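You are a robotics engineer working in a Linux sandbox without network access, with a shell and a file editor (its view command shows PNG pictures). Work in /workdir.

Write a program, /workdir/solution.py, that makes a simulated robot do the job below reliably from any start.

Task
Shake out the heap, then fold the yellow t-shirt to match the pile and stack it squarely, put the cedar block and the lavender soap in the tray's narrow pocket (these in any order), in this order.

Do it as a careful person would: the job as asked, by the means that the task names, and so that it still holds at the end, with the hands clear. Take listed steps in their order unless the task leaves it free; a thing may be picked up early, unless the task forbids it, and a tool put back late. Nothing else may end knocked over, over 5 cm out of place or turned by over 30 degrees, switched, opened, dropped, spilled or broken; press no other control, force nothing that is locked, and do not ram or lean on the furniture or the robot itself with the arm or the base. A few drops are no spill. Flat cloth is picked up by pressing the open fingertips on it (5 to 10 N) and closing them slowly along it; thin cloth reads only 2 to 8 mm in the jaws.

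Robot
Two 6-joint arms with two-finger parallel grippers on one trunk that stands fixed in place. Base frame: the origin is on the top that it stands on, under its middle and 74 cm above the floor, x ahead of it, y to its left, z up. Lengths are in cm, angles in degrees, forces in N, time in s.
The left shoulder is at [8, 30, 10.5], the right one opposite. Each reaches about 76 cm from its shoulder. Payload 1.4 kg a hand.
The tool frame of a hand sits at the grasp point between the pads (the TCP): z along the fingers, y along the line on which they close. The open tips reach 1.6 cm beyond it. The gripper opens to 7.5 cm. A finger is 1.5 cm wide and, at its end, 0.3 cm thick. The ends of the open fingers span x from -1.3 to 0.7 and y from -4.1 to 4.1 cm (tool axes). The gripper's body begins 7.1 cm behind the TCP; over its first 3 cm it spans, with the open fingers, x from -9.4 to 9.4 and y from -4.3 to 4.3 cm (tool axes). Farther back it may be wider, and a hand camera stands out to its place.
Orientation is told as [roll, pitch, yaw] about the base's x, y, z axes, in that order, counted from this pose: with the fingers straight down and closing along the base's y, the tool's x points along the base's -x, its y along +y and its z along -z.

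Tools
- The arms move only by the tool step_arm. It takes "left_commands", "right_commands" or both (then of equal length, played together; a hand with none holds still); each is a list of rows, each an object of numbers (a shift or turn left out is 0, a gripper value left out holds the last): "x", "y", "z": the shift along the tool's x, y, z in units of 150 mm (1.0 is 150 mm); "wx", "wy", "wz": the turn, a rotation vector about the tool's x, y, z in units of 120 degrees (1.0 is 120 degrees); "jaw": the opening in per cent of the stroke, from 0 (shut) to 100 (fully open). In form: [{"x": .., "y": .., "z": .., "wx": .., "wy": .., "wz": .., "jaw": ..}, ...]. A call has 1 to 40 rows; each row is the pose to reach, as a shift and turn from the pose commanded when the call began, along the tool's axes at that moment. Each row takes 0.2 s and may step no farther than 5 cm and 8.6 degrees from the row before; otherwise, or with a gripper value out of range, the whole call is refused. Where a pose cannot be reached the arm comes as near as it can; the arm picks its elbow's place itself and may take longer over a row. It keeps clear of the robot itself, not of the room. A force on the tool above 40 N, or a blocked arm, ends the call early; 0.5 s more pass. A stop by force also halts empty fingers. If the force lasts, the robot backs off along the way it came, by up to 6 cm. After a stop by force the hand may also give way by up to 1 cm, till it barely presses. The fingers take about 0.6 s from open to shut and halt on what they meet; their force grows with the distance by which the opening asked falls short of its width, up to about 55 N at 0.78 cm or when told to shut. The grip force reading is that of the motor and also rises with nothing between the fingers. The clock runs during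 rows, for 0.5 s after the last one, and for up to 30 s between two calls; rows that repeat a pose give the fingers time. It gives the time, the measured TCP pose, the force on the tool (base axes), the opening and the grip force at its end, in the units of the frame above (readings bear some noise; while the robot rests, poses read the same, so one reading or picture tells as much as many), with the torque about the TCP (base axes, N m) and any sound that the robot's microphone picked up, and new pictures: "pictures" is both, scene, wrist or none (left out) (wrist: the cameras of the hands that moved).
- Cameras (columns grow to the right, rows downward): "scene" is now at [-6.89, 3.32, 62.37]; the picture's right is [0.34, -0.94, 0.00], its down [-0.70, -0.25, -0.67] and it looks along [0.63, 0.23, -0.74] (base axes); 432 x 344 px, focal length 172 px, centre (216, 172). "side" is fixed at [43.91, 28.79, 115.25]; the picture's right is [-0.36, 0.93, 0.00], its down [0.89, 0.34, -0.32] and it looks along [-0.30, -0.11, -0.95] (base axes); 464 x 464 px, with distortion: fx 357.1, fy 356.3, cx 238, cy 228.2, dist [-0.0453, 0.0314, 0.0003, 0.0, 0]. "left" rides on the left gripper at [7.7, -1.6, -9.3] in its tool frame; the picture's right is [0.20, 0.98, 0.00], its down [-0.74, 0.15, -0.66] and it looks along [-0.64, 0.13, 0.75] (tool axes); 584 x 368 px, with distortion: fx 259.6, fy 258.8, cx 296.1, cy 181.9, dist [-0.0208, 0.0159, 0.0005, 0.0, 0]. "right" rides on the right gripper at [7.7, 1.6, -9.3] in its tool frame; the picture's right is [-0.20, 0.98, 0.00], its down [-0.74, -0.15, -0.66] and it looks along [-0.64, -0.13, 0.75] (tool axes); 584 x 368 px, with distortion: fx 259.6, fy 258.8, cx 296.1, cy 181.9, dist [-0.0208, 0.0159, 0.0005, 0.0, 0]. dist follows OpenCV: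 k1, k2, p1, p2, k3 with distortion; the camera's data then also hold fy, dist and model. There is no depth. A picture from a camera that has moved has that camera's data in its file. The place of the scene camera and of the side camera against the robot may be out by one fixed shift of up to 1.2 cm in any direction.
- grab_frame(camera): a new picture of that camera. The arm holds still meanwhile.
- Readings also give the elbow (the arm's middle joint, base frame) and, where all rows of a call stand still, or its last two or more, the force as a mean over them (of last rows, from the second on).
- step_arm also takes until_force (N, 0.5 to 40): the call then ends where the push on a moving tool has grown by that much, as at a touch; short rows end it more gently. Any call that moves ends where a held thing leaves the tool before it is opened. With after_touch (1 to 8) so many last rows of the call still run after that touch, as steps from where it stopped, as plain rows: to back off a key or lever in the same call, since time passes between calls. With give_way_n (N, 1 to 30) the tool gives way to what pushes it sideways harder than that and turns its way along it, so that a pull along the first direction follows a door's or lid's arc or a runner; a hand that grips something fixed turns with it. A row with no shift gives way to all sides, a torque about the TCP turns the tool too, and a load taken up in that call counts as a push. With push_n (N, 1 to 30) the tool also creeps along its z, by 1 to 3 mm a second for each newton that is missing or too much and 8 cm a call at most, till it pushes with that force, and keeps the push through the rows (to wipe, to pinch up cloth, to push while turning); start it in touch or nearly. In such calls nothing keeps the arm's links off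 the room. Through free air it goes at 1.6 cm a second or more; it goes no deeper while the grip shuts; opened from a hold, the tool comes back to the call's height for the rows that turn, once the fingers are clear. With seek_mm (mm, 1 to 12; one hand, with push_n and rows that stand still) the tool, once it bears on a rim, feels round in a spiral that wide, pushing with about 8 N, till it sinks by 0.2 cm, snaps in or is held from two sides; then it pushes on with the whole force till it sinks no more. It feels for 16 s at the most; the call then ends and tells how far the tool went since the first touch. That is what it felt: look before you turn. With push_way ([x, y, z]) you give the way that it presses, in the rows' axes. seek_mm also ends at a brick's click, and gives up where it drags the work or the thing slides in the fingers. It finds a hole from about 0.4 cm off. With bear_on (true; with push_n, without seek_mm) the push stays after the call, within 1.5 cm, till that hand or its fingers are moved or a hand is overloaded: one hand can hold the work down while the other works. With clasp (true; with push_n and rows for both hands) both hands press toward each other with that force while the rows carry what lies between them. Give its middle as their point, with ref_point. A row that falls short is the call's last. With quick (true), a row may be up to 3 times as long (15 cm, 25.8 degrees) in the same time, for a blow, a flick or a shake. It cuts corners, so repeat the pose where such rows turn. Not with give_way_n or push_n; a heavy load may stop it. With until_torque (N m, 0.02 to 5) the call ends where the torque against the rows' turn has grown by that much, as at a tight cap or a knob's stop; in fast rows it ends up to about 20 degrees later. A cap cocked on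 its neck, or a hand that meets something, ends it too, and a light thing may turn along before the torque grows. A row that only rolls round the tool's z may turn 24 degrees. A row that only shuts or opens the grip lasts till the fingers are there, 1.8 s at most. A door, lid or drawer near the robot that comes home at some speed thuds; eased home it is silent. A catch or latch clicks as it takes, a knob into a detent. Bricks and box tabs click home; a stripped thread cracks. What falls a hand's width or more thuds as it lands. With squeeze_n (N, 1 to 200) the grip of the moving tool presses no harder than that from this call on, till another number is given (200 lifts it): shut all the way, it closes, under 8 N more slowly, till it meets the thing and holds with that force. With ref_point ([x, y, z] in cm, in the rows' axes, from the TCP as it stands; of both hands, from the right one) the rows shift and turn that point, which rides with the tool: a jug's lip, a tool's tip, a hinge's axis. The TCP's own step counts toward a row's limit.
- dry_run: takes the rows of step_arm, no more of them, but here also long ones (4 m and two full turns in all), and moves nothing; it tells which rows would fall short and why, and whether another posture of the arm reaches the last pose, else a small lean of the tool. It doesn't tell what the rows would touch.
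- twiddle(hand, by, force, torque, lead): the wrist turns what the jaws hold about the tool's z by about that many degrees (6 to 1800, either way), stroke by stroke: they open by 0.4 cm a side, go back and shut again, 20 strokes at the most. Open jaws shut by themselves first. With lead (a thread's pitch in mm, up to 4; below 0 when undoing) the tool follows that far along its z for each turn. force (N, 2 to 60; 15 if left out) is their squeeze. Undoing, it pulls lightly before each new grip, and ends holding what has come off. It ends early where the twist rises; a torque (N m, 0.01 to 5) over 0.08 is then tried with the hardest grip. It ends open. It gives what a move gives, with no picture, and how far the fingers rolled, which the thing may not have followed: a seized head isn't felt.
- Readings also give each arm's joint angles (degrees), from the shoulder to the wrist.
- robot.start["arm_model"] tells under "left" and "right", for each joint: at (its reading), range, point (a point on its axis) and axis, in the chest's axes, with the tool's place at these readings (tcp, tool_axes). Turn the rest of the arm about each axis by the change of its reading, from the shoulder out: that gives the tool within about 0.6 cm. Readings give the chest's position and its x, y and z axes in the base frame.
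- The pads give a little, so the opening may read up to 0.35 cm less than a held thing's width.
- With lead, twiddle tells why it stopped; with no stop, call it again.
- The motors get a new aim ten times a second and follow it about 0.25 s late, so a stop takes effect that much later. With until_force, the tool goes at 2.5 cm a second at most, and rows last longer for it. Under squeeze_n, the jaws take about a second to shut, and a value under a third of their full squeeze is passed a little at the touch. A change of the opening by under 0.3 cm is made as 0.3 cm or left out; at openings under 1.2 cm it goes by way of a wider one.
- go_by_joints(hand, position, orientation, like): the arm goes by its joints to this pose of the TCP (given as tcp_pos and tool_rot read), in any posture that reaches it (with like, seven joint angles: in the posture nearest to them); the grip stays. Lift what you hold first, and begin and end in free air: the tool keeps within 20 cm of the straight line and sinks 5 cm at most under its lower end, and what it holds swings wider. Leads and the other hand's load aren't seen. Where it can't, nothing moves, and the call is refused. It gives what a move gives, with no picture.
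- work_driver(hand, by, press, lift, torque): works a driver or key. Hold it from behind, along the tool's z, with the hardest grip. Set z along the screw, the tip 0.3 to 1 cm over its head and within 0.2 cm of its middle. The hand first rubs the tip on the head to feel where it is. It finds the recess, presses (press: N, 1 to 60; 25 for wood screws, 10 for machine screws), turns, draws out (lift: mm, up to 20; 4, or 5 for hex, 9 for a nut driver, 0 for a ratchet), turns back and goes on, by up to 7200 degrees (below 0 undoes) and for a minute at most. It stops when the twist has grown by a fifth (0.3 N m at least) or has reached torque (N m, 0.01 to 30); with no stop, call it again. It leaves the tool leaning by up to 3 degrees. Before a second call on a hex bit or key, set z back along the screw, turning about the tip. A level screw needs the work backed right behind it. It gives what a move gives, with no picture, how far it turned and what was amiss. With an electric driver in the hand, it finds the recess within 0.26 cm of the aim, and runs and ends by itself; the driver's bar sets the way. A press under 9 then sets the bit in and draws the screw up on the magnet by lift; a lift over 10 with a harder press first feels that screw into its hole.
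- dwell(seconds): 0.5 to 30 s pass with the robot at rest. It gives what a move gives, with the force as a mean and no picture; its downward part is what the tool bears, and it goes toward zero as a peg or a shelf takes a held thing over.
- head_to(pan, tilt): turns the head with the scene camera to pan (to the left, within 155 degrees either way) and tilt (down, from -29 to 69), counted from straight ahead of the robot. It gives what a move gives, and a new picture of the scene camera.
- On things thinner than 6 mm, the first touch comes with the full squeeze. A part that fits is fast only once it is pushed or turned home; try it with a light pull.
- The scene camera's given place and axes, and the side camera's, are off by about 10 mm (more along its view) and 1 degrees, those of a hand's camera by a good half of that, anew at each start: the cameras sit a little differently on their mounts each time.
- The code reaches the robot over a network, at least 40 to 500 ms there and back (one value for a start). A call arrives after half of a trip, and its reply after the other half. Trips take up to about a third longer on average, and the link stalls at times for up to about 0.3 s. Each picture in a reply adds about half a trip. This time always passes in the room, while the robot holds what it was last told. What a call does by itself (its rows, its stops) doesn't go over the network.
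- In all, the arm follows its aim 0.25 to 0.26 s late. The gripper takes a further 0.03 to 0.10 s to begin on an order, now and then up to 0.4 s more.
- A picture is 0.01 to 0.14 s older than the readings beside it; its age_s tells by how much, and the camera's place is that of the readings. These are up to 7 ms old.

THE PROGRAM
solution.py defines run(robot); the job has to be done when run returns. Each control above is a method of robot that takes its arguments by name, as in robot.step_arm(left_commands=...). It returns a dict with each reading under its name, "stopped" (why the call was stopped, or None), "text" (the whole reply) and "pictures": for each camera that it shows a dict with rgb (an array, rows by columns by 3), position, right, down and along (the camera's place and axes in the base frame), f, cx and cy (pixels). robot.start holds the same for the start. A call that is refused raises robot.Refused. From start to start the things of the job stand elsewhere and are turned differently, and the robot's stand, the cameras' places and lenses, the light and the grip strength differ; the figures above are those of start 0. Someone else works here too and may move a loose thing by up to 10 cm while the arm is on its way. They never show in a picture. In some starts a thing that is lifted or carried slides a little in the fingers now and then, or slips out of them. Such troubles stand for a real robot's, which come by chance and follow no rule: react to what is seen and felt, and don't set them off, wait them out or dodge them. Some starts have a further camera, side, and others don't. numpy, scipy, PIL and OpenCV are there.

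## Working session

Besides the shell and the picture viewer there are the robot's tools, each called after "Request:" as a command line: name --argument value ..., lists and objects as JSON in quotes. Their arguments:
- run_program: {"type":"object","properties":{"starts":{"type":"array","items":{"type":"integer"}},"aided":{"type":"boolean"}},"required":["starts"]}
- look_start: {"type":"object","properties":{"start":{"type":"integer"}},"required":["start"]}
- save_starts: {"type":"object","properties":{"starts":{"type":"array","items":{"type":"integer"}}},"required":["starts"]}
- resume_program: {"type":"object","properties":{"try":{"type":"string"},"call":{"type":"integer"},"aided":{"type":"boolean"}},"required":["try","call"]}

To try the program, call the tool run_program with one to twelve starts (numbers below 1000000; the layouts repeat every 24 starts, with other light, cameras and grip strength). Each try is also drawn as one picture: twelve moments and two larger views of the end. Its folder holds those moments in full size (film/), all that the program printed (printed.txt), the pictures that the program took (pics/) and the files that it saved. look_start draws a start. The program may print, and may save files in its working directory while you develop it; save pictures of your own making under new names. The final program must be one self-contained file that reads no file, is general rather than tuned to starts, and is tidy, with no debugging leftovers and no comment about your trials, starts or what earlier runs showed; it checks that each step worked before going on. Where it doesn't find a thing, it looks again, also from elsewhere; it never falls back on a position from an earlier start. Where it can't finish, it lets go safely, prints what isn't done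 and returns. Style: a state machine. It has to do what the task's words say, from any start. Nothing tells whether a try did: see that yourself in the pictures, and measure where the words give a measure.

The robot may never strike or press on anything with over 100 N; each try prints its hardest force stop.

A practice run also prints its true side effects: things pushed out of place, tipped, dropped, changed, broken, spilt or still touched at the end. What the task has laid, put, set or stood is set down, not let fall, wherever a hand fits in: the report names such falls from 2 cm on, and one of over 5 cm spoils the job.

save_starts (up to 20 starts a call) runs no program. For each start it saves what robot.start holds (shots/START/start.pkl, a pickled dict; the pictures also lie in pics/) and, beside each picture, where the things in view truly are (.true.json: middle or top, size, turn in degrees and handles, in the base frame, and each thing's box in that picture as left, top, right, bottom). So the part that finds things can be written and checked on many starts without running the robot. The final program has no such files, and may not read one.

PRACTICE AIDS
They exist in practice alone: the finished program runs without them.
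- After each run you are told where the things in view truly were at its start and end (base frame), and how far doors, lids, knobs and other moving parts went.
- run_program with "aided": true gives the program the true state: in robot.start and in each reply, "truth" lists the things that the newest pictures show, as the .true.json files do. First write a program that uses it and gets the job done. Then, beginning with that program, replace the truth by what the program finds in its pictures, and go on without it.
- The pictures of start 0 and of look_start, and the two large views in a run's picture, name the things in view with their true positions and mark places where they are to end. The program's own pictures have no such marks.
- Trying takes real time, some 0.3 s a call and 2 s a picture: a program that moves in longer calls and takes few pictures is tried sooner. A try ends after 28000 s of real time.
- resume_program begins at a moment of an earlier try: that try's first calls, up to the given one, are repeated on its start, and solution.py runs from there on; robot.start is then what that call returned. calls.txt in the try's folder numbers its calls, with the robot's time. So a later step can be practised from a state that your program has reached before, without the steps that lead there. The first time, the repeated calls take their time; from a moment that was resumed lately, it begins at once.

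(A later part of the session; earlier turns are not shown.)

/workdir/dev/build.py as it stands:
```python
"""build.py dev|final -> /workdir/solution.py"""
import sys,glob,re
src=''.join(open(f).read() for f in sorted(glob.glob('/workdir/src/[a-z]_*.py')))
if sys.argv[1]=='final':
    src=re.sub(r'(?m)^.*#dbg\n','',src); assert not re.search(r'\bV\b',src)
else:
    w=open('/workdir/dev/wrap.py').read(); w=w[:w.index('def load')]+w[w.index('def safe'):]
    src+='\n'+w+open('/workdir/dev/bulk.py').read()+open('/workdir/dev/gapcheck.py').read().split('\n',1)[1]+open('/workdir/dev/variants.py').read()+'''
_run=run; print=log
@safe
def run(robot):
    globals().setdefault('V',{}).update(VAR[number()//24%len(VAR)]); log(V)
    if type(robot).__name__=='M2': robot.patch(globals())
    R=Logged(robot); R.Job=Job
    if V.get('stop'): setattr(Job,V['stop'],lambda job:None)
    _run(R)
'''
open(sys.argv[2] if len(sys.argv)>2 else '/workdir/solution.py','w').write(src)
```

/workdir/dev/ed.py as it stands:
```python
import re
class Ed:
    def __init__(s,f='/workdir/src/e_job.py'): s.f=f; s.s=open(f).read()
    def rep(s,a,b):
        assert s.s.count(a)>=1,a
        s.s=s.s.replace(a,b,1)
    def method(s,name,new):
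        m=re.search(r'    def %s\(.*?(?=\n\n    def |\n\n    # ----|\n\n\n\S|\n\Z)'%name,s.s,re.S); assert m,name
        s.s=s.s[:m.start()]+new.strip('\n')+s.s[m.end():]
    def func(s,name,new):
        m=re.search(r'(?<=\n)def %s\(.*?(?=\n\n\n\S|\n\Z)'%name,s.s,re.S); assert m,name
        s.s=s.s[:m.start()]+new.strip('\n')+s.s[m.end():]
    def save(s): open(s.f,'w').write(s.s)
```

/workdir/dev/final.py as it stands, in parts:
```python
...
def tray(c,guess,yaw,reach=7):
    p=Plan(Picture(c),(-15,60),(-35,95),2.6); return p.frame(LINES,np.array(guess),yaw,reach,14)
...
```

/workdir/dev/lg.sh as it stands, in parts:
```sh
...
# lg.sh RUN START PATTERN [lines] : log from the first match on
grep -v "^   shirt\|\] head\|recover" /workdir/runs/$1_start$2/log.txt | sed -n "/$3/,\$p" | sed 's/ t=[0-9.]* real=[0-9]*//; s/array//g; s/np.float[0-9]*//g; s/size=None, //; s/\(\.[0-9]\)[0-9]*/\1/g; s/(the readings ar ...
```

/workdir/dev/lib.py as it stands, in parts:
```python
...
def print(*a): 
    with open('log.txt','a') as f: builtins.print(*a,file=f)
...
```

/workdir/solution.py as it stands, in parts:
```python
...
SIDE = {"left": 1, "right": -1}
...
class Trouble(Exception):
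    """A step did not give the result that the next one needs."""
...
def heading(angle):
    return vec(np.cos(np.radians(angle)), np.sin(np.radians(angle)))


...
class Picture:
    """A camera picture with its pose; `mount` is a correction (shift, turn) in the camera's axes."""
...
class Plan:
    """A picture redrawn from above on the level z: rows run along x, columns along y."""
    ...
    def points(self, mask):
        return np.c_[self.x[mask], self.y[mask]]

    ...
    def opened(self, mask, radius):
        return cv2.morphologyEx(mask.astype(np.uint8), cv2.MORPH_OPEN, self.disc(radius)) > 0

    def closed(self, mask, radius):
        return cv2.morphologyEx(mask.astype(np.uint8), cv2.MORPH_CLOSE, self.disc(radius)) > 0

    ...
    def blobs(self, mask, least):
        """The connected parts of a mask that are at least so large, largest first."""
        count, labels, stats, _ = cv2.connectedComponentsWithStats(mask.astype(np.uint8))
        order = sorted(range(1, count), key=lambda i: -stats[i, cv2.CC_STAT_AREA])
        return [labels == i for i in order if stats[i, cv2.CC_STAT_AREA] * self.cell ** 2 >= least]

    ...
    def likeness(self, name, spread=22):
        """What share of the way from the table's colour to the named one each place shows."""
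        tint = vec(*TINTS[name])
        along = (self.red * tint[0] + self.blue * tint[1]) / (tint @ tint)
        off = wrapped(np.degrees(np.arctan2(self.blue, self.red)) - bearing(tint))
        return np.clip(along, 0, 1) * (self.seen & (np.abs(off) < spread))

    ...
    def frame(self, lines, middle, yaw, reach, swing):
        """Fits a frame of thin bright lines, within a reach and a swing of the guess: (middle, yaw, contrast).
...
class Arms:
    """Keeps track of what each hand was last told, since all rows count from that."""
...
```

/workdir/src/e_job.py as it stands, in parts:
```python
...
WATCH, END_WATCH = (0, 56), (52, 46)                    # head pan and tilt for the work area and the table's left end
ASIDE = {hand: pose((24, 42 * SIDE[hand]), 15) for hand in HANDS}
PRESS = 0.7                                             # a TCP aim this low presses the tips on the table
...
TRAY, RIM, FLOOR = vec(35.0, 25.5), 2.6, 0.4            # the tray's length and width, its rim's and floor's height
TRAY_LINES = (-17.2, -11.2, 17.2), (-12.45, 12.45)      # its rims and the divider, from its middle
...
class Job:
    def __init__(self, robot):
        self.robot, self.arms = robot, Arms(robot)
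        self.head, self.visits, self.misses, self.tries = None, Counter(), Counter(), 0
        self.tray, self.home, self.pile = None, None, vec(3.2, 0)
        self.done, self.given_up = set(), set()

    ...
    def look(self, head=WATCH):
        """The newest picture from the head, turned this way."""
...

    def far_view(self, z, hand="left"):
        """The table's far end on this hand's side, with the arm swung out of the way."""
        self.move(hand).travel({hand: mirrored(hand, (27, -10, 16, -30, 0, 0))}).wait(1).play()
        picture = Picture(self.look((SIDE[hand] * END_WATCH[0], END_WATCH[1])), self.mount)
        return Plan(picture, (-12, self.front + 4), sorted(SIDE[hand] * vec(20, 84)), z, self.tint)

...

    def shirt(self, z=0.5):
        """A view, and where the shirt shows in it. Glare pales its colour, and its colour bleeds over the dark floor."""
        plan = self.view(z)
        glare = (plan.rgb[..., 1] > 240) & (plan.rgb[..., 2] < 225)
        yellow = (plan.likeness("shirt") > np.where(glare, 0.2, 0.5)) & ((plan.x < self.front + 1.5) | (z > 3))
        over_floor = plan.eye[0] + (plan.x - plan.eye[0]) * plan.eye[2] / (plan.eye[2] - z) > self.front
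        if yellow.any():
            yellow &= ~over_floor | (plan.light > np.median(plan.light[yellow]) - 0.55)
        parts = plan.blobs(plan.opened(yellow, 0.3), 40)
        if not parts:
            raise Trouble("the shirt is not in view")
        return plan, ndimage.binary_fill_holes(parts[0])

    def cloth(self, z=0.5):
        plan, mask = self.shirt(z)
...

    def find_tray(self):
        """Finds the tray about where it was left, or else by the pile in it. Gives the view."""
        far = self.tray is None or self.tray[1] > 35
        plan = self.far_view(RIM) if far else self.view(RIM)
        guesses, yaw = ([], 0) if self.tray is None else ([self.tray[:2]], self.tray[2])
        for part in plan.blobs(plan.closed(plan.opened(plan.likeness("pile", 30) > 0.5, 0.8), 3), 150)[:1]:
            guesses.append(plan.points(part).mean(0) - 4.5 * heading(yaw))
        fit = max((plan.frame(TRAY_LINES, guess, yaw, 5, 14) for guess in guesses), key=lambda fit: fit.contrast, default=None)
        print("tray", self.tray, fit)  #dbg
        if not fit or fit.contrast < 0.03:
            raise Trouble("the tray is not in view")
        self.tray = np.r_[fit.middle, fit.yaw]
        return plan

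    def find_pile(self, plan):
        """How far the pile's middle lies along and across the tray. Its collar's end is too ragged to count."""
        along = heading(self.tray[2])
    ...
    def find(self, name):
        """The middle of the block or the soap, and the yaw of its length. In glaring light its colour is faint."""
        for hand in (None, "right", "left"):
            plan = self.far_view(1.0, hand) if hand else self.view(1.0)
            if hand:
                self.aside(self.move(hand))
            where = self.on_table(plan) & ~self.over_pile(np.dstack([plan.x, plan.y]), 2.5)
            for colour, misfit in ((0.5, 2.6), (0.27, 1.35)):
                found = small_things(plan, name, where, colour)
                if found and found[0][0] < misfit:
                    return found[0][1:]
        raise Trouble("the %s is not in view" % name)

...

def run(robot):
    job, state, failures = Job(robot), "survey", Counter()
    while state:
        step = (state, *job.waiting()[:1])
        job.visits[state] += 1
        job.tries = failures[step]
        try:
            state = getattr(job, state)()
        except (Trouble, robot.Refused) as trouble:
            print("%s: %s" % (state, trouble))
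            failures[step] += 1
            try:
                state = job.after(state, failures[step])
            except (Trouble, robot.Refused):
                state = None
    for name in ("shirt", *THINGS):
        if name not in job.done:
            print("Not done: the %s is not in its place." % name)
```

View /workdir/out/a.png

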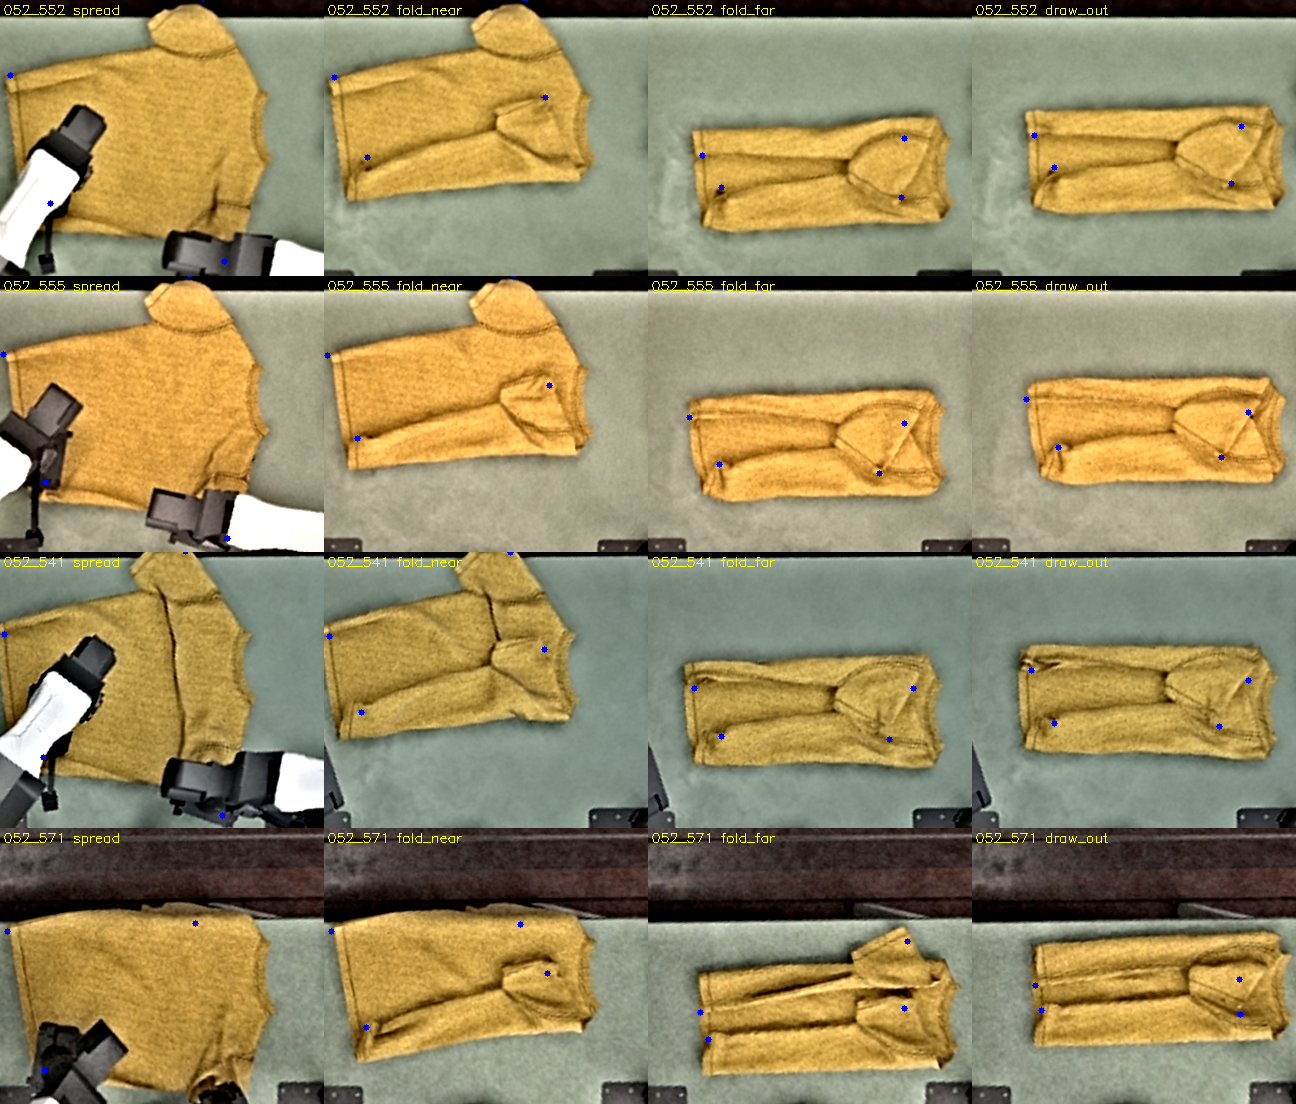

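```bash
cd /workdir/dev; python3 t_reg.py 046 048 050 | cut -c1-110 | grep -v " x "; grep -E "stack/(follow|release|take_fold)|draw_up/(follow|take_fold)" ../runs/052_start552/log.txt | sed 's/ t=[0-9.]* real=[0-9]*//' | cut -c1-200; grep -A3 "stack/follow" ../runs/052_start552/log.txt | cut -c1-220
```

```text
046_432 half -0.6 -1.0 | up  0.9  2.4 top -2.9 | roll  0.5  3.6 top -2.1 | w 17.3 18.1 neck  1.4 | sides -11.8
046_436 half  0.7 -1.0 | up  0.8 -0.3 top -0.5 | roll -0.2 -0.5 top  0.0 | w 18.3 16.8 neck -0.1 | sides -10.0
046_438 half  1.2  1.3 | up  0.5  1.1 top -0.8 | roll -0.3  0.7 top -0.1 | w 17.8 17.8 neck  0.5 | sides  -9.5
046_441 half  0.9 -3.0 | up  0.2 -0.9 top -0.2 | roll -1.4 -0.4 top  0.8 | w 17.3 17.5 neck  1.1 | sides  -8.5
046_445 half  2.2  0.5 | up  2.0  2.1 top -0.8 | roll  1.5  2.4 top  0.2 | w 17.8 16.9 neck  0.6 | sides  -8.9
046_457 half -0.3 -0.1 | up -0.4  1.8 top  0.7 | roll -1.2  3.0 top  1.3 | w 17.1 17.8 neck  1.6 | sides  -9.9
046_459 half -0.1 -0.8 | up -0.0  0.0 top -0.6 | roll -0.5  0.8 top  1.4 | w 18.3 17.4 neck -0.1 | sides  -9.1
046_461 half  0.0 -0.3 | up  0.2  1.6 top -0.6 | roll -0.7  1.7 top  0.9 | w 17.1 17.8 neck  1.3 | sides  -8.6
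046_463 half  0.5 -0.6 | up -0.0  0.3 top  0.1 | roll -1.1  1.2 top  0.7 | w 17.8 17.2 neck  0.6 | sides  -8.5
046_467 half -0.1 -0.8 | up  0.0  0.1 top -0.9 | roll -1.6  0.2 top  2.1 | w 17.2 17.0 neck  0.9 | sides  -7.8
046_475 half -0.2 -0.6 | up -0.9  0.1 top -0.0 | roll -2.0 -0.0 top  0.3 | w 18.5 18.0 neck -0.5 | sides -10.4
048_482 half  1.4  1.8 | up  1.0  1.8 top -1.0 | roll -0.0  1.8 top  0.5 | w 17.4 17.5 neck -0.8 | sides  -8.8
048_488 half  0.5  0.1 | up -0.1  0.7 top -1.3 | roll -0.7  0.4 top -0.3 | w 17.8 17.5 neck  0.2 | sides -10.3
048_490 half -0.2  0.1 | up -0.5  0.9 top -0.4 | roll -2.6  0.4 top  0.4 | w 17.1 17.7 neck  1.6 | sides  -9.6
048_492 half  0.4  0.2 | up  0.5  0.7 top -0.8 | roll  0.5  1.3 top -0.9 | w 18.0 17.5 neck -0.7 | sides -10.7
048_494 half  0.6 -1.0 | up  0.4  0.1 top -0.0 | roll -1.1  0.6 top  0.2 | w 18.3 17.5 neck  0.0 | sides  -9.6
048_497 half  1.4  1.0 | up  0.9  2.3 top -2.0 | roll -0.6  4.1 top -1.8 | w 17.8 18.0 neck  0.7 | sides -10.8
048_506 half  1.8  1.1 | up  0.5  1.4 top -0.4 | roll  0.2  2.5 top -3.1 | w 18.0 18.4 neck -0.5 | sides -11.9
048_519 half  1.1 -0.5 | up  0.8 -0.0 top -0.8 | roll -1.8 -0.1 top  0.9 | w 17.5 17.7 neck  0.1 | sides  -8.7
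048_520 half  0.5  0.3 | up  0.5  1.6 top -1.3 | roll -0.7  2.2 top -0.1 | w 17.3 18.0 neck -0.3 | sides  -9.1
048_524 half  0.8 -0.6 | up  0.7  0.4 top -0.7 | roll -0.8  0.2 top  0.8 | w 18.0 17.0 neck -0.9 | sides  -9.3
050_490 half  0.5  1.0 | up  0.1  1.5 top -1.2 | roll -0.0  4.4 top -2.7 | w 16.8 18.0 neck  1.7 | sides -11.2
050_506 half -0.3 -0.9 | up -1.0  0.8 top -1.5 | roll -2.8  0.8 top -0.6 | w 17.6 18.0 neck  0.8 | sides -11.1
050_513 half  0.6 -1.0 | up  0.3  0.1 top -1.1 | roll -0.6  0.3 top -0.1 | w 17.0 16.8 neck  1.7 | sides  -8.6
050_519 half -0.2 -0.5 | up -0.1 -0.0 top -1.0 | roll -2.1 -0.8 top  2.0 | w 17.5 17.2 neck  0.9 | sides  -8.7
050_523 half  0.3 -0.4 | up -0.3  0.7 top -1.4 | roll -2.6  1.1 top  0.4 | w 18.0 18.3 neck -1.3 | sides -10.6
050_528 half -0.1 -0.6 | up -0.4  0.2 top -0.4 | roll -1.3  0.9 top  0.0 | w 17.4 18.8 neck  0.4 | sides -11.0
050_529 half  0.8  0.6 | up  0.6  0.5 top -1.0 | roll -0.3  1.7 top -0.6 | w 17.8 16.5 neck -0.2 | sides -10.3
050_530 half -0.2  1.0 | up  0.1  1.0 top -0.6 | roll -0.4  3.1 top -2.0 | w 20.3 19.3 neck -1.3 | sides -13.0
050_531 half  0.9 -0.2 | up  0.5  0.3 top -0.4 | roll -0.2  1.3 top -1.4 | w 18.2 17.5 neck  0.4 | sides -10.3
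050_534 half  0.3 -0.2 | up -0.0  0.6 top -1.1 | roll -0.8  1.6 top -1.7 | w 19.0 18.5 neck -1.6 | sides -12.4
050_547 half -0.6  0.2 | up -1.5  0.4 top -1.0 | roll -1.9  0.8 top -1.7 | w 18.0 17.5 neck -2.9 | sides -13.0
median  half  0.5 -0.2 | up  0.2  0.6 top -0.8 | roll -0.7  1.0 top  0.0 | w 17.8 17.6 neck  0.3 | sides  -9.9
sd      half  0.7  0.9 | up  0.7  0.8 top  0.6 | roll  1.0  1.3 top  1.3 | w  0.7  0.6 neck  1.1 | sides   1.3
[87] step draw_up/take_fold/pinch | l [34.6,-6.8,2.4] [-14,22,10] F[0,0,5] o0.5 g55 | r [20.8,-6.2,2.3] [-15,-29,25] F[-2,0,12] o0.57 g55
[88] step draw_up/follow/carry | l [35.7,20.6,7.2] [-25,13,-2] F[2,-2,1] o0.5 g55 | r [21.6,19.1,8.0] [29,-29,-1] F[-1,-4,0] o0.53 g55
[99] step stack/take_fold/pinch | l [35.8,-2.4,6.2] [-14,21,9] F[3,0,4] o0.6 g15 | r [21.3,-2.2,6.9] [-16,-28,24] F[-1,-1,11] o0.55 g55
[100] step stack/take_fold/pinch | l [35.9,-2.5,6.7] [-14,20,9] F[-2,2,-2] o0.45 g55
[101] step stack/follow/carry | l [34.4,-15.7,10.6] [-30,-7,-16] F[-5,6,-2] o0.42 g55 | r [21.3,-15.9,8.7] [5,-12,-5] F[1,2,1] o0.53 g55
[102] step stack/release_flip | l [34.8,-18.0,13.1] [-35,-13,-15] F[-4,4,-3] o2.52 g0 | r [21.3,-19.1,12.6] [4,-11,-5] F[-3,-1,-2] o2.52 g0
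[103] step stack/release_flip/aside | l [23.3,43.2,15.0] [0,0,0] F[2,1,2] o2.52 g0 | r [23.9,-41.6,15.0] [0,0,2] F[-2,2,-2] o2.52 g0
[101] step stack/follow/carry t=268.0 real=1792 | l [34.4,-15.7,10.6] [-30,-7,-16] F[-5,6,-2] o0.42 g55 | r [21.3,-15.9,8.7] [5,-12,-5] F[1,2,1] o0.53 g55
   gap 2.2 row 0 own 5.3 row 4 of 7
[102] step stack/release_flip t=274.9 real=1851 | l [34.8,-18.0,13.1] [-35,-13,-15] F[-4,4,-3] o2.52 g0 | r [21.3,-19.1,12.6] [4,-11,-5] F[-3,-1,-2] o2.52 g0
[103] step stack/release_flip/aside t=278.1 real=1855 | l [23.3,43.2,15.0] [0,0,0] F[2,1,2] o2.52 g0 | r [23.9,-41.6,15.0] [0,0,2] F[-2,2,-2] o2.52 g0
```

```bash
cd /workdir; cat src/a_head.py src/b_see.py src/c_shape.py
```

```text
"""Shake out and fold the yellow t-shirt, stack it on the pile, then stow the block and the soap.

Lengths are in cm and angles in degrees, in the robot's base frame.
"""
import re
from collections import Counter, namedtuple
from itertools import product

import cv2
import numpy as np
from scipy import ndimage
from scipy.optimize import least_squares
from scipy.spatial.transform import Rotation, Slerp

HANDS = ("left", "right")
SIDE = {"left": 1, "right": -1}
THINGS = {"block": (5.0, 3.2, 2.0), "soap": (5.6, 3.4, 2.0)}    # length, width and height


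class Trouble(Exception):
    """A step did not give the result that the next one needs."""


def vec(*values):
    return np.array(values, float)


def unit(v):
    return np.asarray(v, float) / (np.linalg.norm(v) + 1e-9)


def bearing(v):
    return float(np.degrees(np.arctan2(v[1], v[0])))


def heading(angle):
    return vec(np.cos(np.radians(angle)), np.sin(np.radians(angle)))


def left_of(v):
    return vec(-v[1], v[0])


def wrapped(angle, period=360):
    return (angle + period / 2) % period - period / 2


# ---------------------------------------------------------------- pictures

# Colours as (log red/green, log blue/green), counted from the table's own colour.
TINTS = {"shirt": (0.29, -0.57), "block": (0.58, -0.15), "soap": (0.19, 0.33), "pile": (0.23, 0.38),
         "tray": (0.2, 0.08)}
PLATE_X, PLATE_Y, PLATE_Z = (2.6, 9.3), 20.0, 0.2     # inner ends of the arms' mounting plates
PLATE_HOLES = np.array([(x, y, 0.1) for y in (21, 25) for x in (4, 8)])
Box = namedtuple("Box", "middle yaw size contrast")    # size: along the yaw's heading and across it


class Picture:
    """A camera picture with its pose; `mount` is a correction (shift, turn) in the camera's axes."""

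    def __init__(self, data, mount=np.zeros(6)):
        self.data = data
        axes = np.array([data["right"], data["down"], data["along"]], float).T
        self.position = np.array(data["position"], float) + axes @ mount[:3]
        self.axes = axes @ Rotation.from_rotvec(np.radians(mount[3:])).as_matrix()
        self.matrix = np.array([[data["f"], 0, data["cx"]], [0, data.get("fy", data["f"]), data["cy"]], [0, 0, 1]])
        self.distortion = np.array(data.get("dist", np.zeros(5)), float)

    def pixels(self, points):
        x, y, z = np.moveaxis((np.asarray(points, float) - self.position) @ self.axes, -1, 0)
        z = np.maximum(z, 1e-3)
        x, y = np.clip(x / z, -3, 3), np.clip(y / z, -3, 3)
        k1, k2, p1, p2, k3 = self.distortion
        r = x * x + y * y
        gain = 1 + r * (k1 + r * (k2 + r * k3))
        x, y = x * gain + 2 * p1 * x * y + p2 * (r + 2 * x * x), y * gain + p1 * (r + 2 * y * y) + 2 * p2 * x * y
        return np.stack([x, y], -1) * self.matrix.diagonal()[:2] + self.matrix[:2, 2]

    def rays(self, pixels):
        flat = cv2.undistortPoints(np.array(pixels, float).reshape(-1, 1, 2), self.matrix, self.distortion)[:, 0]
        return np.c_[flat, np.ones(len(flat))] @ self.axes.T

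    def places(self, pixels, z):
        rays = self.rays(pixels)
        return self.position[:2] + rays[:, :2] * ((z - self.position[2]) / rays[:, 2])[:, None]


class Plan:
    """A picture redrawn from above on the level z: rows run along x, columns along y."""

    def __init__(self, picture, xs, ys, z, table_tint=(0, 0), cell=0.25):
        self.origin, self.cell, self.z, self.eye = vec(xs[0], ys[0]), cell, z, picture.position
        self.x, self.y = np.meshgrid(np.arange(*xs, cell), np.arange(*ys, cell), indexing="ij")
        u, v = np.moveaxis(picture.pixels(np.dstack([self.x, self.y, 0 * self.x + z])).astype(np.float32), -1, 0)
        rgb = np.asarray(picture.data["rgb"], np.float32)
        self.seen = (u > 1) & (v > 1) & (u < rgb.shape[1] - 2) & (v < rgb.shape[0] - 2)
        self.rgb = cv2.remap(cv2.GaussianBlur(rgb, (0, 0), 0.5), u, v, cv2.INTER_LINEAR, None, cv2.BORDER_REPLICATE)
        red, self.light, blue = np.moveaxis(np.log(self.rgb + 6), -1, 0)
        self.red, self.blue = red - self.light - table_tint[0], blue - self.light - table_tint[1]

    def points(self, mask):
        return np.c_[self.x[mask], self.y[mask]]

    def sample(self, field, points):
        cells = np.moveaxis((np.asarray(points, float) - self.origin) / self.cell, -1, 0)
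        return ndimage.map_coordinates(np.asarray(field, np.float32), cells, order=1, mode="nearest")

    def smooth(self, field, cm):
        return cv2.GaussianBlur(np.asarray(field, np.float32), (0, 0), cm / self.cell)

    def disc(self, radius):
        return cv2.getStructuringElement(cv2.MORPH_ELLIPSE, (2 * round(radius / self.cell) + 1,) * 2)

    def opened(self, mask, radius):
        return cv2.morphologyEx(mask.astype(np.uint8), cv2.MORPH_OPEN, self.disc(radius)) > 0

    def closed(self, mask, radius):
        return cv2.morphologyEx(mask.astype(np.uint8), cv2.MORPH_CLOSE, self.disc(radius)) > 0

    def area(self, mask):
        return mask.sum() * self.cell ** 2

    def blobs(self, mask, least):
        """The connected parts of a mask that are at least so large, largest first."""
        count, labels, stats, _ = cv2.connectedComponentsWithStats(mask.astype(np.uint8))
        order = sorted(range(1, count), key=lambda i: -stats[i, cv2.CC_STAT_AREA])
        return [labels == i for i in order if stats[i, cv2.CC_STAT_AREA] * self.cell ** 2 >= least]

    def outline(self, mask):
        contours, _ = cv2.findContours(mask.astype(np.uint8), cv2.RETR_EXTERNAL, cv2.CHAIN_APPROX_NONE)
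        return max(contours, key=len)[:, 0, ::-1] * self.cell + self.origin

    def likeness(self, name, spread=22):
        """What share of the way from the table's colour to the named one each place shows."""
        tint = vec(*TINTS[name])
        along = (self.red * tint[0] + self.blue * tint[1]) / (tint @ tint)
        off = wrapped(np.degrees(np.arctan2(self.blue, self.red)) - bearing(tint))
        return np.clip(along, 0, 1) * (self.seen & (np.abs(off) < spread))

    def box(self, field, middle, yaw, size, heights, reach, swing, give=0.0):
        """Fits an upright box to where `field` is high, within a reach and a swing of the guess.

        Its sides may give by so much from the size. Gives middle, yaw, size and the contrast at the sides.
        """
        steps = np.arange(-round(reach * 10), round(reach * 10) + 1) / 10
        allowed = np.abs(steps[:, None] + steps) <= give + 0.01
        fits = []
        for turn in yaw + np.linspace(-swing, swing, 25):
            drops = []
            for side in range(4):
                normal, half, breadth = heading(turn + 90 * side), size[side % 2] / 2, size[1 - side % 2] / 2
                z = heights[int((self.eye[:2] - middle) @ normal < half)]
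                rim = middle + (half + steps)[:, None, None] * normal + np.linspace(-0.75, 0.75, 14)[:, None] * breadth * left_of(normal)
                rim = self.eye[:2] + (rim - self.eye[:2]) * (self.eye[2] - self.z) / (self.eye[2] - z)
                drops.append(sum(self.sample(field, rim - d * normal) - self.sample(field, rim + d * normal) for d in (0.2, 0.5)).mean(1) / 2)
            pairs = [np.where(allowed, drops[axis][:, None] + drops[axis + 2], -9) for axis in (0, 1)]
            moved = np.array([steps[list(np.unravel_index(pair.argmax(), pair.shape))] for pair in pairs])
            shift = (moved[:, 0] - moved[:, 1]) / 2
            fits.append(Box(middle + shift[0] * heading(turn) + shift[1] * heading(turn + 90), turn,
                            size + moved.sum(1), sum(pair.max() for pair in pairs) / 4))
        return max(fits, key=lambda fit: fit.contrast)

    def frame(self, lines, middle, yaw, reach, swing):
        """Fits a frame of thin bright lines, within a reach and a swing of the guess: (middle, yaw, contrast).

        `lines` gives the offsets of those that cross the yaw's heading, and of those that run along it.
        """
        steps, fits = np.arange(-reach, reach, 0.1), []
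        for turn in yaw + np.arange(-swing, swing + 0.1, 0.5):
            place, contrast = middle, 0
            for axis, offsets in enumerate(lines):
                normal = heading(turn + 90 * axis)
                run = np.linspace(-0.8, 0.8, 30)[:, None] * max(lines[1 - axis]) * left_of(normal)
                at = place + np.add.outer(steps, offsets)[..., None, None] * normal + run
                sides = [self.sample(self.light, at) - self.sample(self.light, at + d * normal) for d in (-0.7, 0.7)]
                ridges = np.clip(np.minimum(*sides) + sum(sides) / 4, -0.05, 0.3).mean((1, 2))
                place, contrast = place + steps[ridges.argmax()] * normal, contrast + ridges.max() / 2
            fits.append(Box(place, turn, None, contrast))
        return max(fits, key=lambda fit: fit.contrast)

    def greenest(self):
        """The table's colour, where it fills a good part of the plan."""
        red, blue = self.smooth(self.red, 0.5)[self.seen], self.smooth(self.blue, 0.5)[self.seen]
        bare = red < np.percentile(red, 20) + 0.05
        return vec(np.median(red[bare]), np.median(blue[bare]))


def fit_line(u, v, keep=0.7):
    """v = a + b u through the points that agree best; gives (a, b) and those points."""
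    chosen = np.abs(v - np.median(v)) <= np.quantile(np.abs(v - np.median(v)), keep)
    for _ in range(5):
        b, a = np.polyfit(u[chosen], v[chosen], 1)
        miss = np.abs(v - a - b * u)
        chosen = miss <= max(np.quantile(miss, keep), 0.15)
    return (a, b), chosen


def plate_end(picture, tint, side):
    """The pixel of the middle of a mounting plate's inner end."""
    plan = Plan(picture, (-5, 17), sorted((side * 12, side * 32)), PLATE_Z, tint, cell=0.1)
    bare = plan.light - 1.5 * np.clip(plan.red + plan.blue, -0.1, 0.35)
    middle, half = vec(np.mean(PLATE_X), side * PLATE_Y), np.ptp(PLATE_X) / 2
    shifts = np.stack(np.meshgrid(*[np.arange(-4.5, 4.5, 0.1)] * 2), -1).reshape(-1, 1, 2)
    end = [(x, 0) for x in np.linspace(0.6 - half, half - 0.6, 12)]
    edges = [(end, (0, -side))] + [([(s * half, side * y) for y in np.linspace(0.6, 4, 8)], (s, 0)) for s in (1, -1)]
    score = 0
    for points, normal in edges:
        at, step = middle + shifts + points, 0.25 * vec(*normal)
        score = score + np.sqrt(np.maximum((plan.sample(bare, at + step) - plan.sample(bare, at - step)).mean(1), 0))
    return picture.pixels(np.r_[middle + shifts[score.argmax(), 0], PLATE_Z])


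def plate_holes(picture, side):
    """The places and the pixels of those screw holes in a mounting plate that a hand's camera shows."""
    plan, holes = Plan(picture, (-4, 16), sorted((side * 14, side * 32)), 0.1, cell=0.1), PLATE_HOLES * (1, side, 1)
    light = plan.smooth(plan.light, 0.12)
    spots = np.clip(light - cv2.morphologyEx(light, cv2.MORPH_OPEN, plan.disc(0.6)), 0, 0.35) * plan.seen
    middle, shifts = holes[:, :2].mean(0), np.stack(np.meshgrid(*[np.arange(-6, 6, 0.15)] * 2), -1).reshape(-1, 1, 2)
    trials = np.vstack([middle + shifts + scale * (holes[:, :2] - middle) @ np.array([heading(turn), heading(turn + 90)])
                        for turn in range(-9, 10, 3) for scale in (0.93, 1, 1.07)])
    found = []
    for hole, place in zip(holes, trials[np.sqrt(plan.sample(plan.smooth(spots, 0.2), trials)).sum(1).argmax()]):
        weights = np.maximum(spots - 0.08, 0) * (np.hypot(plan.x - place[0], plan.y - place[1]) < 0.65)
        if plan.area(weights) > 0.015:
            found.append((hole, picture.pixels([np.average(field, weights=weights) for field in (plan.x, plan.y)] + [hole[2]])))
    return [np.array(column) for column in zip(*found)] if len(found) > 2 else None


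def table_edge(picture, tint, axis, sign, span):
    """Pixels on a straight edge of the table: the front one (axis 0, sign 1) or the right one (1, -1)."""
    plan = Plan(picture, (-16, 76), (-76, 34), 0, tint)
    table = np.hypot(plan.smooth(plan.red, 0.4), plan.smooth(plan.blue, 0.4)) < 0.13
    normal, along = sign * np.eye(2)[axis], np.arange(*span, 0.5)
    lines = np.stack(np.meshgrid(np.arange(28, 70, 0.25), np.arange(-0.07, 0.071, 0.01)), -1).reshape(-1, 2)
    rims = (lines[:, :1] + lines[:, 1:] * along)[..., None] * normal + along[:, None] * np.eye(2)[1 - axis]
    drops = plan.sample(plan.light, rims - 0.7 * normal) - plan.sample(plan.light, rims + 0.7 * normal)
    drops = np.clip(drops, 0, 0.8) * plan.sample(table & plan.seen, rims - 1.5 * normal)
    best = drops.sum(1).argmax()
    rim, steps = rims[best][drops[best] > 0.5 * drops[best].max()], np.arange(-1.2, 1.21, 0.1)
    falls = np.maximum(-np.diff(plan.sample(np.exp(plan.light), rim[:, None] + steps[:, None] * normal)), 0) ** 2
    rim = rim + (falls @ (steps[1:] - 0.05) / (falls.sum(1) + 1e-6))[:, None] * normal
    rim = rim[fit_line(rim[:, 1 - axis], rim[:, axis])[1]]
    return picture.pixels(np.c_[rim, np.zeros(len(rim))])


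def calibrate(data):
    """From a view of the table: the head camera's mounting error, the table's colour, front x and right y."""
    picture = Picture(data)
    tint = Plan(picture, (-6, 32), (-19, 19), 0).greenest()
    ends = [plate_end(picture, tint, side) for side in (1, -1)]
    front, right = table_edge(picture, tint, 0, 1, (-34, 30)), table_edge(picture, tint, 1, -1, (-12, 48))

    def misses(mount):
        trial = Picture(data, mount)
        plates = trial.places(ends, PLATE_Z) - [(np.mean(PLATE_X), side * PLATE_Y) for side in (1, -1)]
        xs, ys = trial.places(front, 0)[:, 0], trial.places(right, 0)[:, 1]
        return np.r_[plates.ravel() / 0.12, (xs - xs.mean()) / (0.04 * len(xs) ** 0.5),
                     (ys - ys.mean()) / (0.06 * len(ys) ** 0.5), mount / [0.7, 0.7, 1.1, 0.7, 0.7, 0.7]]

    mount = least_squares(misses, np.zeros(6)).x
    picture = Picture(data, mount)
    return mount, tint, picture.places(front, 0)[:, 0].mean(), picture.places(right, 0)[:, 1].mean()


# ---------------------------------------------------------------- outlines

def resampled(outline, step=0.25):
    """A closed outline as evenly spaced, lightly smoothed points that run anticlockwise."""
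    if cv2.contourArea(outline.astype(np.float32), oriented=True) < 0:
        outline = outline[::-1]
    ring = ndimage.gaussian_filter1d(outline, 1.2, axis=0, mode="wrap")
    ring = np.vstack([ring, ring[:1]])
    run = np.r_[0, np.cumsum(np.linalg.norm(np.diff(ring, axis=0), axis=1))]
    return np.stack([np.interp(np.arange(0, run[-1], step), run, ring[:, i]) for i in (0, 1)], -1)


def corners(ring, arm=2.5, least=35):
    """The outward corners of a resampled outline: (point, outward direction, bend)."""
    n = int(arm / 0.25)
    before, after = ring - np.roll(ring, n, 0), np.roll(ring, -n, 0) - ring
    bend = wrapped(np.degrees(np.arctan2(after[:, 1], after[:, 0]) - np.arctan2(before[:, 1], before[:, 0])))
    peaks = np.flatnonzero((bend == ndimage.maximum_filter1d(bend, n, mode="wrap")) & (bend > least))
    return [(ring[i], unit(unit(before[i]) - unit(after[i])), bend[i]) for i in peaks]


def opposite_tips(ring, eye):
    """Two sharp corners far apart, left one first. What lies behind a heap counts less: it may be the heap's top."""
    found, middle = corners(ring), ring.mean(0)
    away = unit(middle - eye[:2])

    def merit(a, b):
        behind = sum(max(0, (p - middle) @ away) for p in (a[0], b[0]))
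        return np.linalg.norm(a[0] - b[0]) + 0.06 * (min(a[2], 90) + min(b[2], 90)) - 0.35 * behind

    pairs = [(a, b) for a in found for b in found if a[0][1] > b[0][1] + 6]
    if not pairs:
        raise Trouble("the shirt shows no corners to take")
    return max(pairs, key=lambda pair: merit(*pair))


def side_line(points, normal, span):
    """The straight edge that bounds these points towards `normal`, within a span to the left of it: (normal, offset)."""
    along, out = points @ left_of(normal), points @ normal
    stations = [s for s in np.arange(*span, 0.5) if (np.abs(along - s) < 0.25).any()]
    if len(stations) < 6:
        raise Trouble("an edge of the shirt is not in view")
    (a, b), _ = fit_line(np.array(stations), np.array([out[np.abs(along - s) < 0.25].max() for s in stations]))
    return unit(normal - b * left_of(normal)), a / np.hypot(1, b)


def hull_moments(points):
    """The middle, the stretch (two numbers for its amount and direction) and the area of the points' hull."""
    m = cv2.moments(cv2.convexHull(np.float32(points)))
    area = m["m00"] + 1e-9
    return vec(m["m10"], m["m01"]) / area, vec(m["mu20"] - m["mu02"], 2 * m["mu11"]) / area, area


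def small_things(plan, name, where, least=0.5):
    """What looks like the named thing, on any of its faces: (misfit, middle, yaw of its length), the best first."""
    burnt = (plan.rgb.min(-1) > 228) & (plan.red > 0.1) & (name == "soap")     # glare turns its pale top white
    like = np.maximum(plan.likeness(name, 20), 0.45 * burnt) * (plan.light > np.median(plan.light[plan.seen]) - 0.8) * where
    tinted, found = (plan.likeness(name, 90) > least) & where, []
    signs = np.array([(a, b, c) for a in (-0.5, 0.5) for b in (-0.5, 0.5) for c in (-0.5, 0.5)])
    for part in plan.blobs(plan.closed(like > least, 1.2), 5):
        part = ndimage.binary_fill_holes(part | tinted & (cv2.dilate(part.astype(np.uint8), plan.disc(0.75)) > 0))
        middle, stretch, area = hull_moments(plan.points(part))
        pale = 1 - np.minimum(like[part] / (2 * least), 1).mean()
        slant, fits = (middle - plan.eye[:2]) / (plan.eye[2] - plan.z), []
        for odds, order in ((0, [0, 1, 2]), (0.7, [0, 2, 1]), (0.9, [1, 2, 0])):
            length, width, height = vec(*THINGS[name])[order]
            scale = (plan.eye[2] - plan.z) / (plan.eye[2] - height / 2)
            for yaw in range(0, 180, 2):
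                model = hull_moments(scale * signs @ [length * heading(yaw), width * heading(yaw + 90), height * slant])
                misfit = np.linalg.norm(model[1] - stretch) + 2 * abs(np.log(area / model[2])) + 2 * pale
                fits.append((odds + misfit, middle - (height / 2 - plan.z) * slant, yaw))
        found.append(min(fits, key=lambda fit: fit[0]))
    return sorted(found, key=lambda thing: thing[0])
```

```bash
cd /workdir/dev; cp ../src/e_job.py e_job_052.py; python3 - <<'E'
from ed import Ed
e=Ed('/workdir/src/e_job.py')
e.rep('''ASIDE = {hand''','''PANS = (0, 20, -20)                                     # further turns of the head, to look again from elsewhere
ASIDE = {hand''')
e.method('view','''    def view(self, z=0.5, pan=0):
        picture = Picture(self.look((WATCH[0] + pan, WATCH[1])), self.mount)
        return Plan(picture, (-4, max(self.front + 1.5, 50)), (self.right, 48), z, self.tint)
''')
e.rep('def far_view(self, z, hand="left"):','def far_view(self, z, pan=0, hand="left"):')
e.rep('self.look((SIDE[hand] * END_WATCH[0], END_WATCH[1]))','self.look((SIDE[hand] * END_WATCH[0] + pan, END_WATCH[1]))')
e.rep('self.far_view(1.0, hand)','self.far_view(1.0, hand=hand)')
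e.method('shirt','''    def shirt(self, z=0.5):
        """A view, and where the shirt shows in it. Glare pales its colour, and its colour bleeds over the dark floor."""
        for pan in PANS:
            plan = self.view(z, pan)
            glare = (plan.rgb[..., 1] > 240) & (plan.rgb[..., 2] < 225)
            yellow = (plan.likeness("shirt") > np.where(glare, 0.2, 0.5)) & ((plan.x < self.front + 1.5) | (z > 3))
            over_floor = plan.eye[0] + (plan.x - plan.eye[0]) * plan.eye[2] / (plan.eye[2] - z) > self.front
            if yellow.any():
                yellow &= ~over_floor | (plan.light > np.median(plan.light[yellow]) - 0.55)
            parts = plan.blobs(plan.opened(yellow, 0.3), 40)
            if parts:
                return plan, ndimage.binary_fill_holes(parts[0])
        raise Trouble("the shirt is not in view")
''')
e.method('find_tray','''    def find_tray(self):
        """Finds the tray about where it was left, or else by the pile in it. Gives the view."""
        view = self.far_view if self.tray is None or self.tray[1] > 35 else self.view
        for pan in PANS:
            plan = view(RIM, pan)
            guesses, yaw = ([], 0) if self.tray is None else ([self.tray[:2]], self.tray[2])
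            for part in plan.blobs(plan.closed(plan.opened(plan.likeness("pile", 30) > 0.5, 0.8), 3), 150)[:1]:
                guesses.append(plan.points(part).mean(0) - 4.5 * heading(yaw))
            fits = [plan.frame(TRAY_LINES, guess, yaw, 5, 14) for guess in guesses]
            fit = max(fits, key=lambda fit: fit.contrast, default=None)
            print("tray", self.tray, fit)  #dbg
            if fit and fit.contrast >= 0.03:
                self.tray = np.r_[fit.middle, fit.yaw]
                return plan
        raise Trouble("the tray is not in view")
''')
e.rep('''def run(robot):
    job, state, failures = Job(robot), "survey", Counter()
''','''def run(robot):
    job, state, failures = Job(robot), "survey", Counter()
    troubles = Trouble, robot.Refused, ValueError, IndexError      # the last two: a shape too odd to be measured
''')
e.rep('except (Trouble, robot.Refused) as trouble:','except troubles as trouble:')
e.rep('except (Trouble, robot.Refused):','except troubles:')
e.rep('self.robot, self.arms = robot, Arms(robot)\n        self.head','self.arms = Arms(robot)\n        self.head')
e.save()
E
grep -n "self.robot" ../src/e_job.py; python3 build.py dev; cd ..; FRONT=36.9 timeout 500 python3 dev/mock2.py 0 | tail -2; grep -v "^\[\|^   \|^tray\|^far\|^take\|^drag" /tmp/mock_start0/log.txt | cut -c1-120 | tail -22; cd dev; python3 build.py final; cd ..; python3 -m pyflakes solution.py 2>&1 | head; wc solution.py; awk 'length>135' solution.py | wc -l; grep -n "print(" solution.py
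```

```text
mock time 307.6
corner [ 31.82512615 -10.26876284] -42.28087818201335 [ 30.56737152  -9.12506126   0.7        -87.28087818  10.
  -6.        ]
spread 12.0 42.75 38.25 1049.25
half -25.391945716075508 16.375678531767594 0.12371055270087367 {'left': array([32.99464395, 15.61752331]), 'right': arr
mid [30.5 63.   2. ] [ 28.          19.56457095 -90.        ] [3.4 0. ]
fold [24.58441708 -4.48150713] 18.761630593626037 0.48910620211244027 21.078196632887426 [0. 0.]
lean [ 16.33357881  -5.76105649   0.7         24.4891062   27.
 -13.        ]
near [ 28.  -5. -94.] [27.76282799 -8.39171777]
fold [23.44825821 -4.105676  ] 17.517491619517877 0.607504993671235 19.352294880146825 [0. 0.]
lean [ 15.36856139  -5.4004861    5.1         24.60750499  27.
 -13.        ]
square [-4.4 15.3] [-12.7   5.6] [None, array([-12.8,   5.1]), array([-12.1,   5.5])] [array([-3.8, 15.4]), array([-4.2,
skew 0
The shirt's edges lie within 7.0 cm of the pile's.
back [ 28.  -5. -94.] [30.5 63.   2. ]
back [30.5 63.   2. ] [30.5 63.   2. ]
floor -0.09435993385999364
laid [15.77627584 66.28815249] [(0, array([15.77627584, 66.28815249]), 20)]
floor -0.09315239857203128
laid [16.04151201 58.69278221] [(0, array([16.04151201, 58.69278221]), 20)]
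Not done: the shirt is not in its place.
python3.13: No module named pyflakes
 1355  9478 75205 solution.py
5
1241:        print("The shirt's edges lie within %.1f cm of the pile's." % off)
1347:            print("%s: %s" % (state, trouble))
1355:            print("Not done: the %s is not in its place." % name)
```

```bash
cd /workdir; cat > dev/lint.py <<'E'
import ast,re,builtins,symtable
src=open('/workdir/solution.py').read(); t=ast.parse(src)
names=set()
for n in ast.walk(t):
    if isinstance(n,(ast.FunctionDef,ast.ClassDef)): names.add(n.name)
    if isinstance(n,ast.alias): names.add(n.asname or n.name)
for n in t.body:
    if isinstance(n,ast.Assign): names|={x.id for tg in n.targets for x in ast.walk(tg) if isinstance(x,ast.Name)}
print('once:',[n for n in names if len(re.findall(r'\b%s\b'%n,src))<2])
def walk(st):
    for s in st.get_symbols():
        if st.get_type()=='function' or 'FUNCTION' in str(st.get_type()):
            if s.is_global() and s.get_name() not in names and not hasattr(builtins,s.get_name()): print('undefined',st.get_name(),s.get_name())
            inner=lambda x:any(c.lookup(s.get_name()).is_free() for c in x.get_children() if s.get_name() in c.get_identifiers())
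            if s.is_local() and not s.is_referenced() and not inner(st) and s.get_name() not in('_','self') and not s.get_name().startswith('.'): print('unused',st.get_name(),s.get_name())
    for c in st.get_children(): walk(c)
walk(symtable.symtable(src,'s','exec'))
for i,l in enumerate(src.split('\n')):
    if len(l)>132: print(i+1,len(l),l.strip()[:60])
E
python3 dev/lint.py
```

```text
once: []
unused blobs least
unused blobs labels
unused box allowed
unused frame at
unused plate_holes middle
unused plate_holes shifts
unused resampled step
unused resampled run
unused side_line along
unused side_line out
unused by x
unused by y
unused by z
unused wait place
unused wait axes
unused shifted x
unused shifted y
unused shifted z
unused abreast middle
unused abreast z
unused abreast direction
unused near_view reach
unused grip_pose direction
unused grip_pose near
unused pinch least
unused take place
unused put place
unused genexpr i
unused take_left_sleeve bend
unused lambda x
unused lambda z
unused lambda span
unused fold_half share
unused fold_half z
unused draw_up start
unused draw_up offsets
unused draw_up turn
unused draw_up end
unused stack along
unused stack middle
unused stack offsets
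unused stow lift
153 137 rim = middle + (half + steps)[:, None, None] * normal + np.l
155 142 drops.append(sum(self.sample(field, rim - d * normal) - self
788 133 pile = plan.box(plan.likeness("pile", 30), self.tray[:2] + 4
876 134 changes = sorted(product((0, -20, 20, -40, 40, -60, 60), pit
954 138 handle = lambda at, out=0.0: pose(at[:2] + HANDLE * heading(
1138 142 tips = [max(ring[hem_end], key=lambda p: p @ (out + along)),
1203 142 self.follow([abreast(start + share * (end - start), z, direc
1222 134 self.follow([abreast(middle + ahead * along + across * left_
1334 133 INSTEAD = {"survey": None, "gauge_arms": "clear_area", "clea
```

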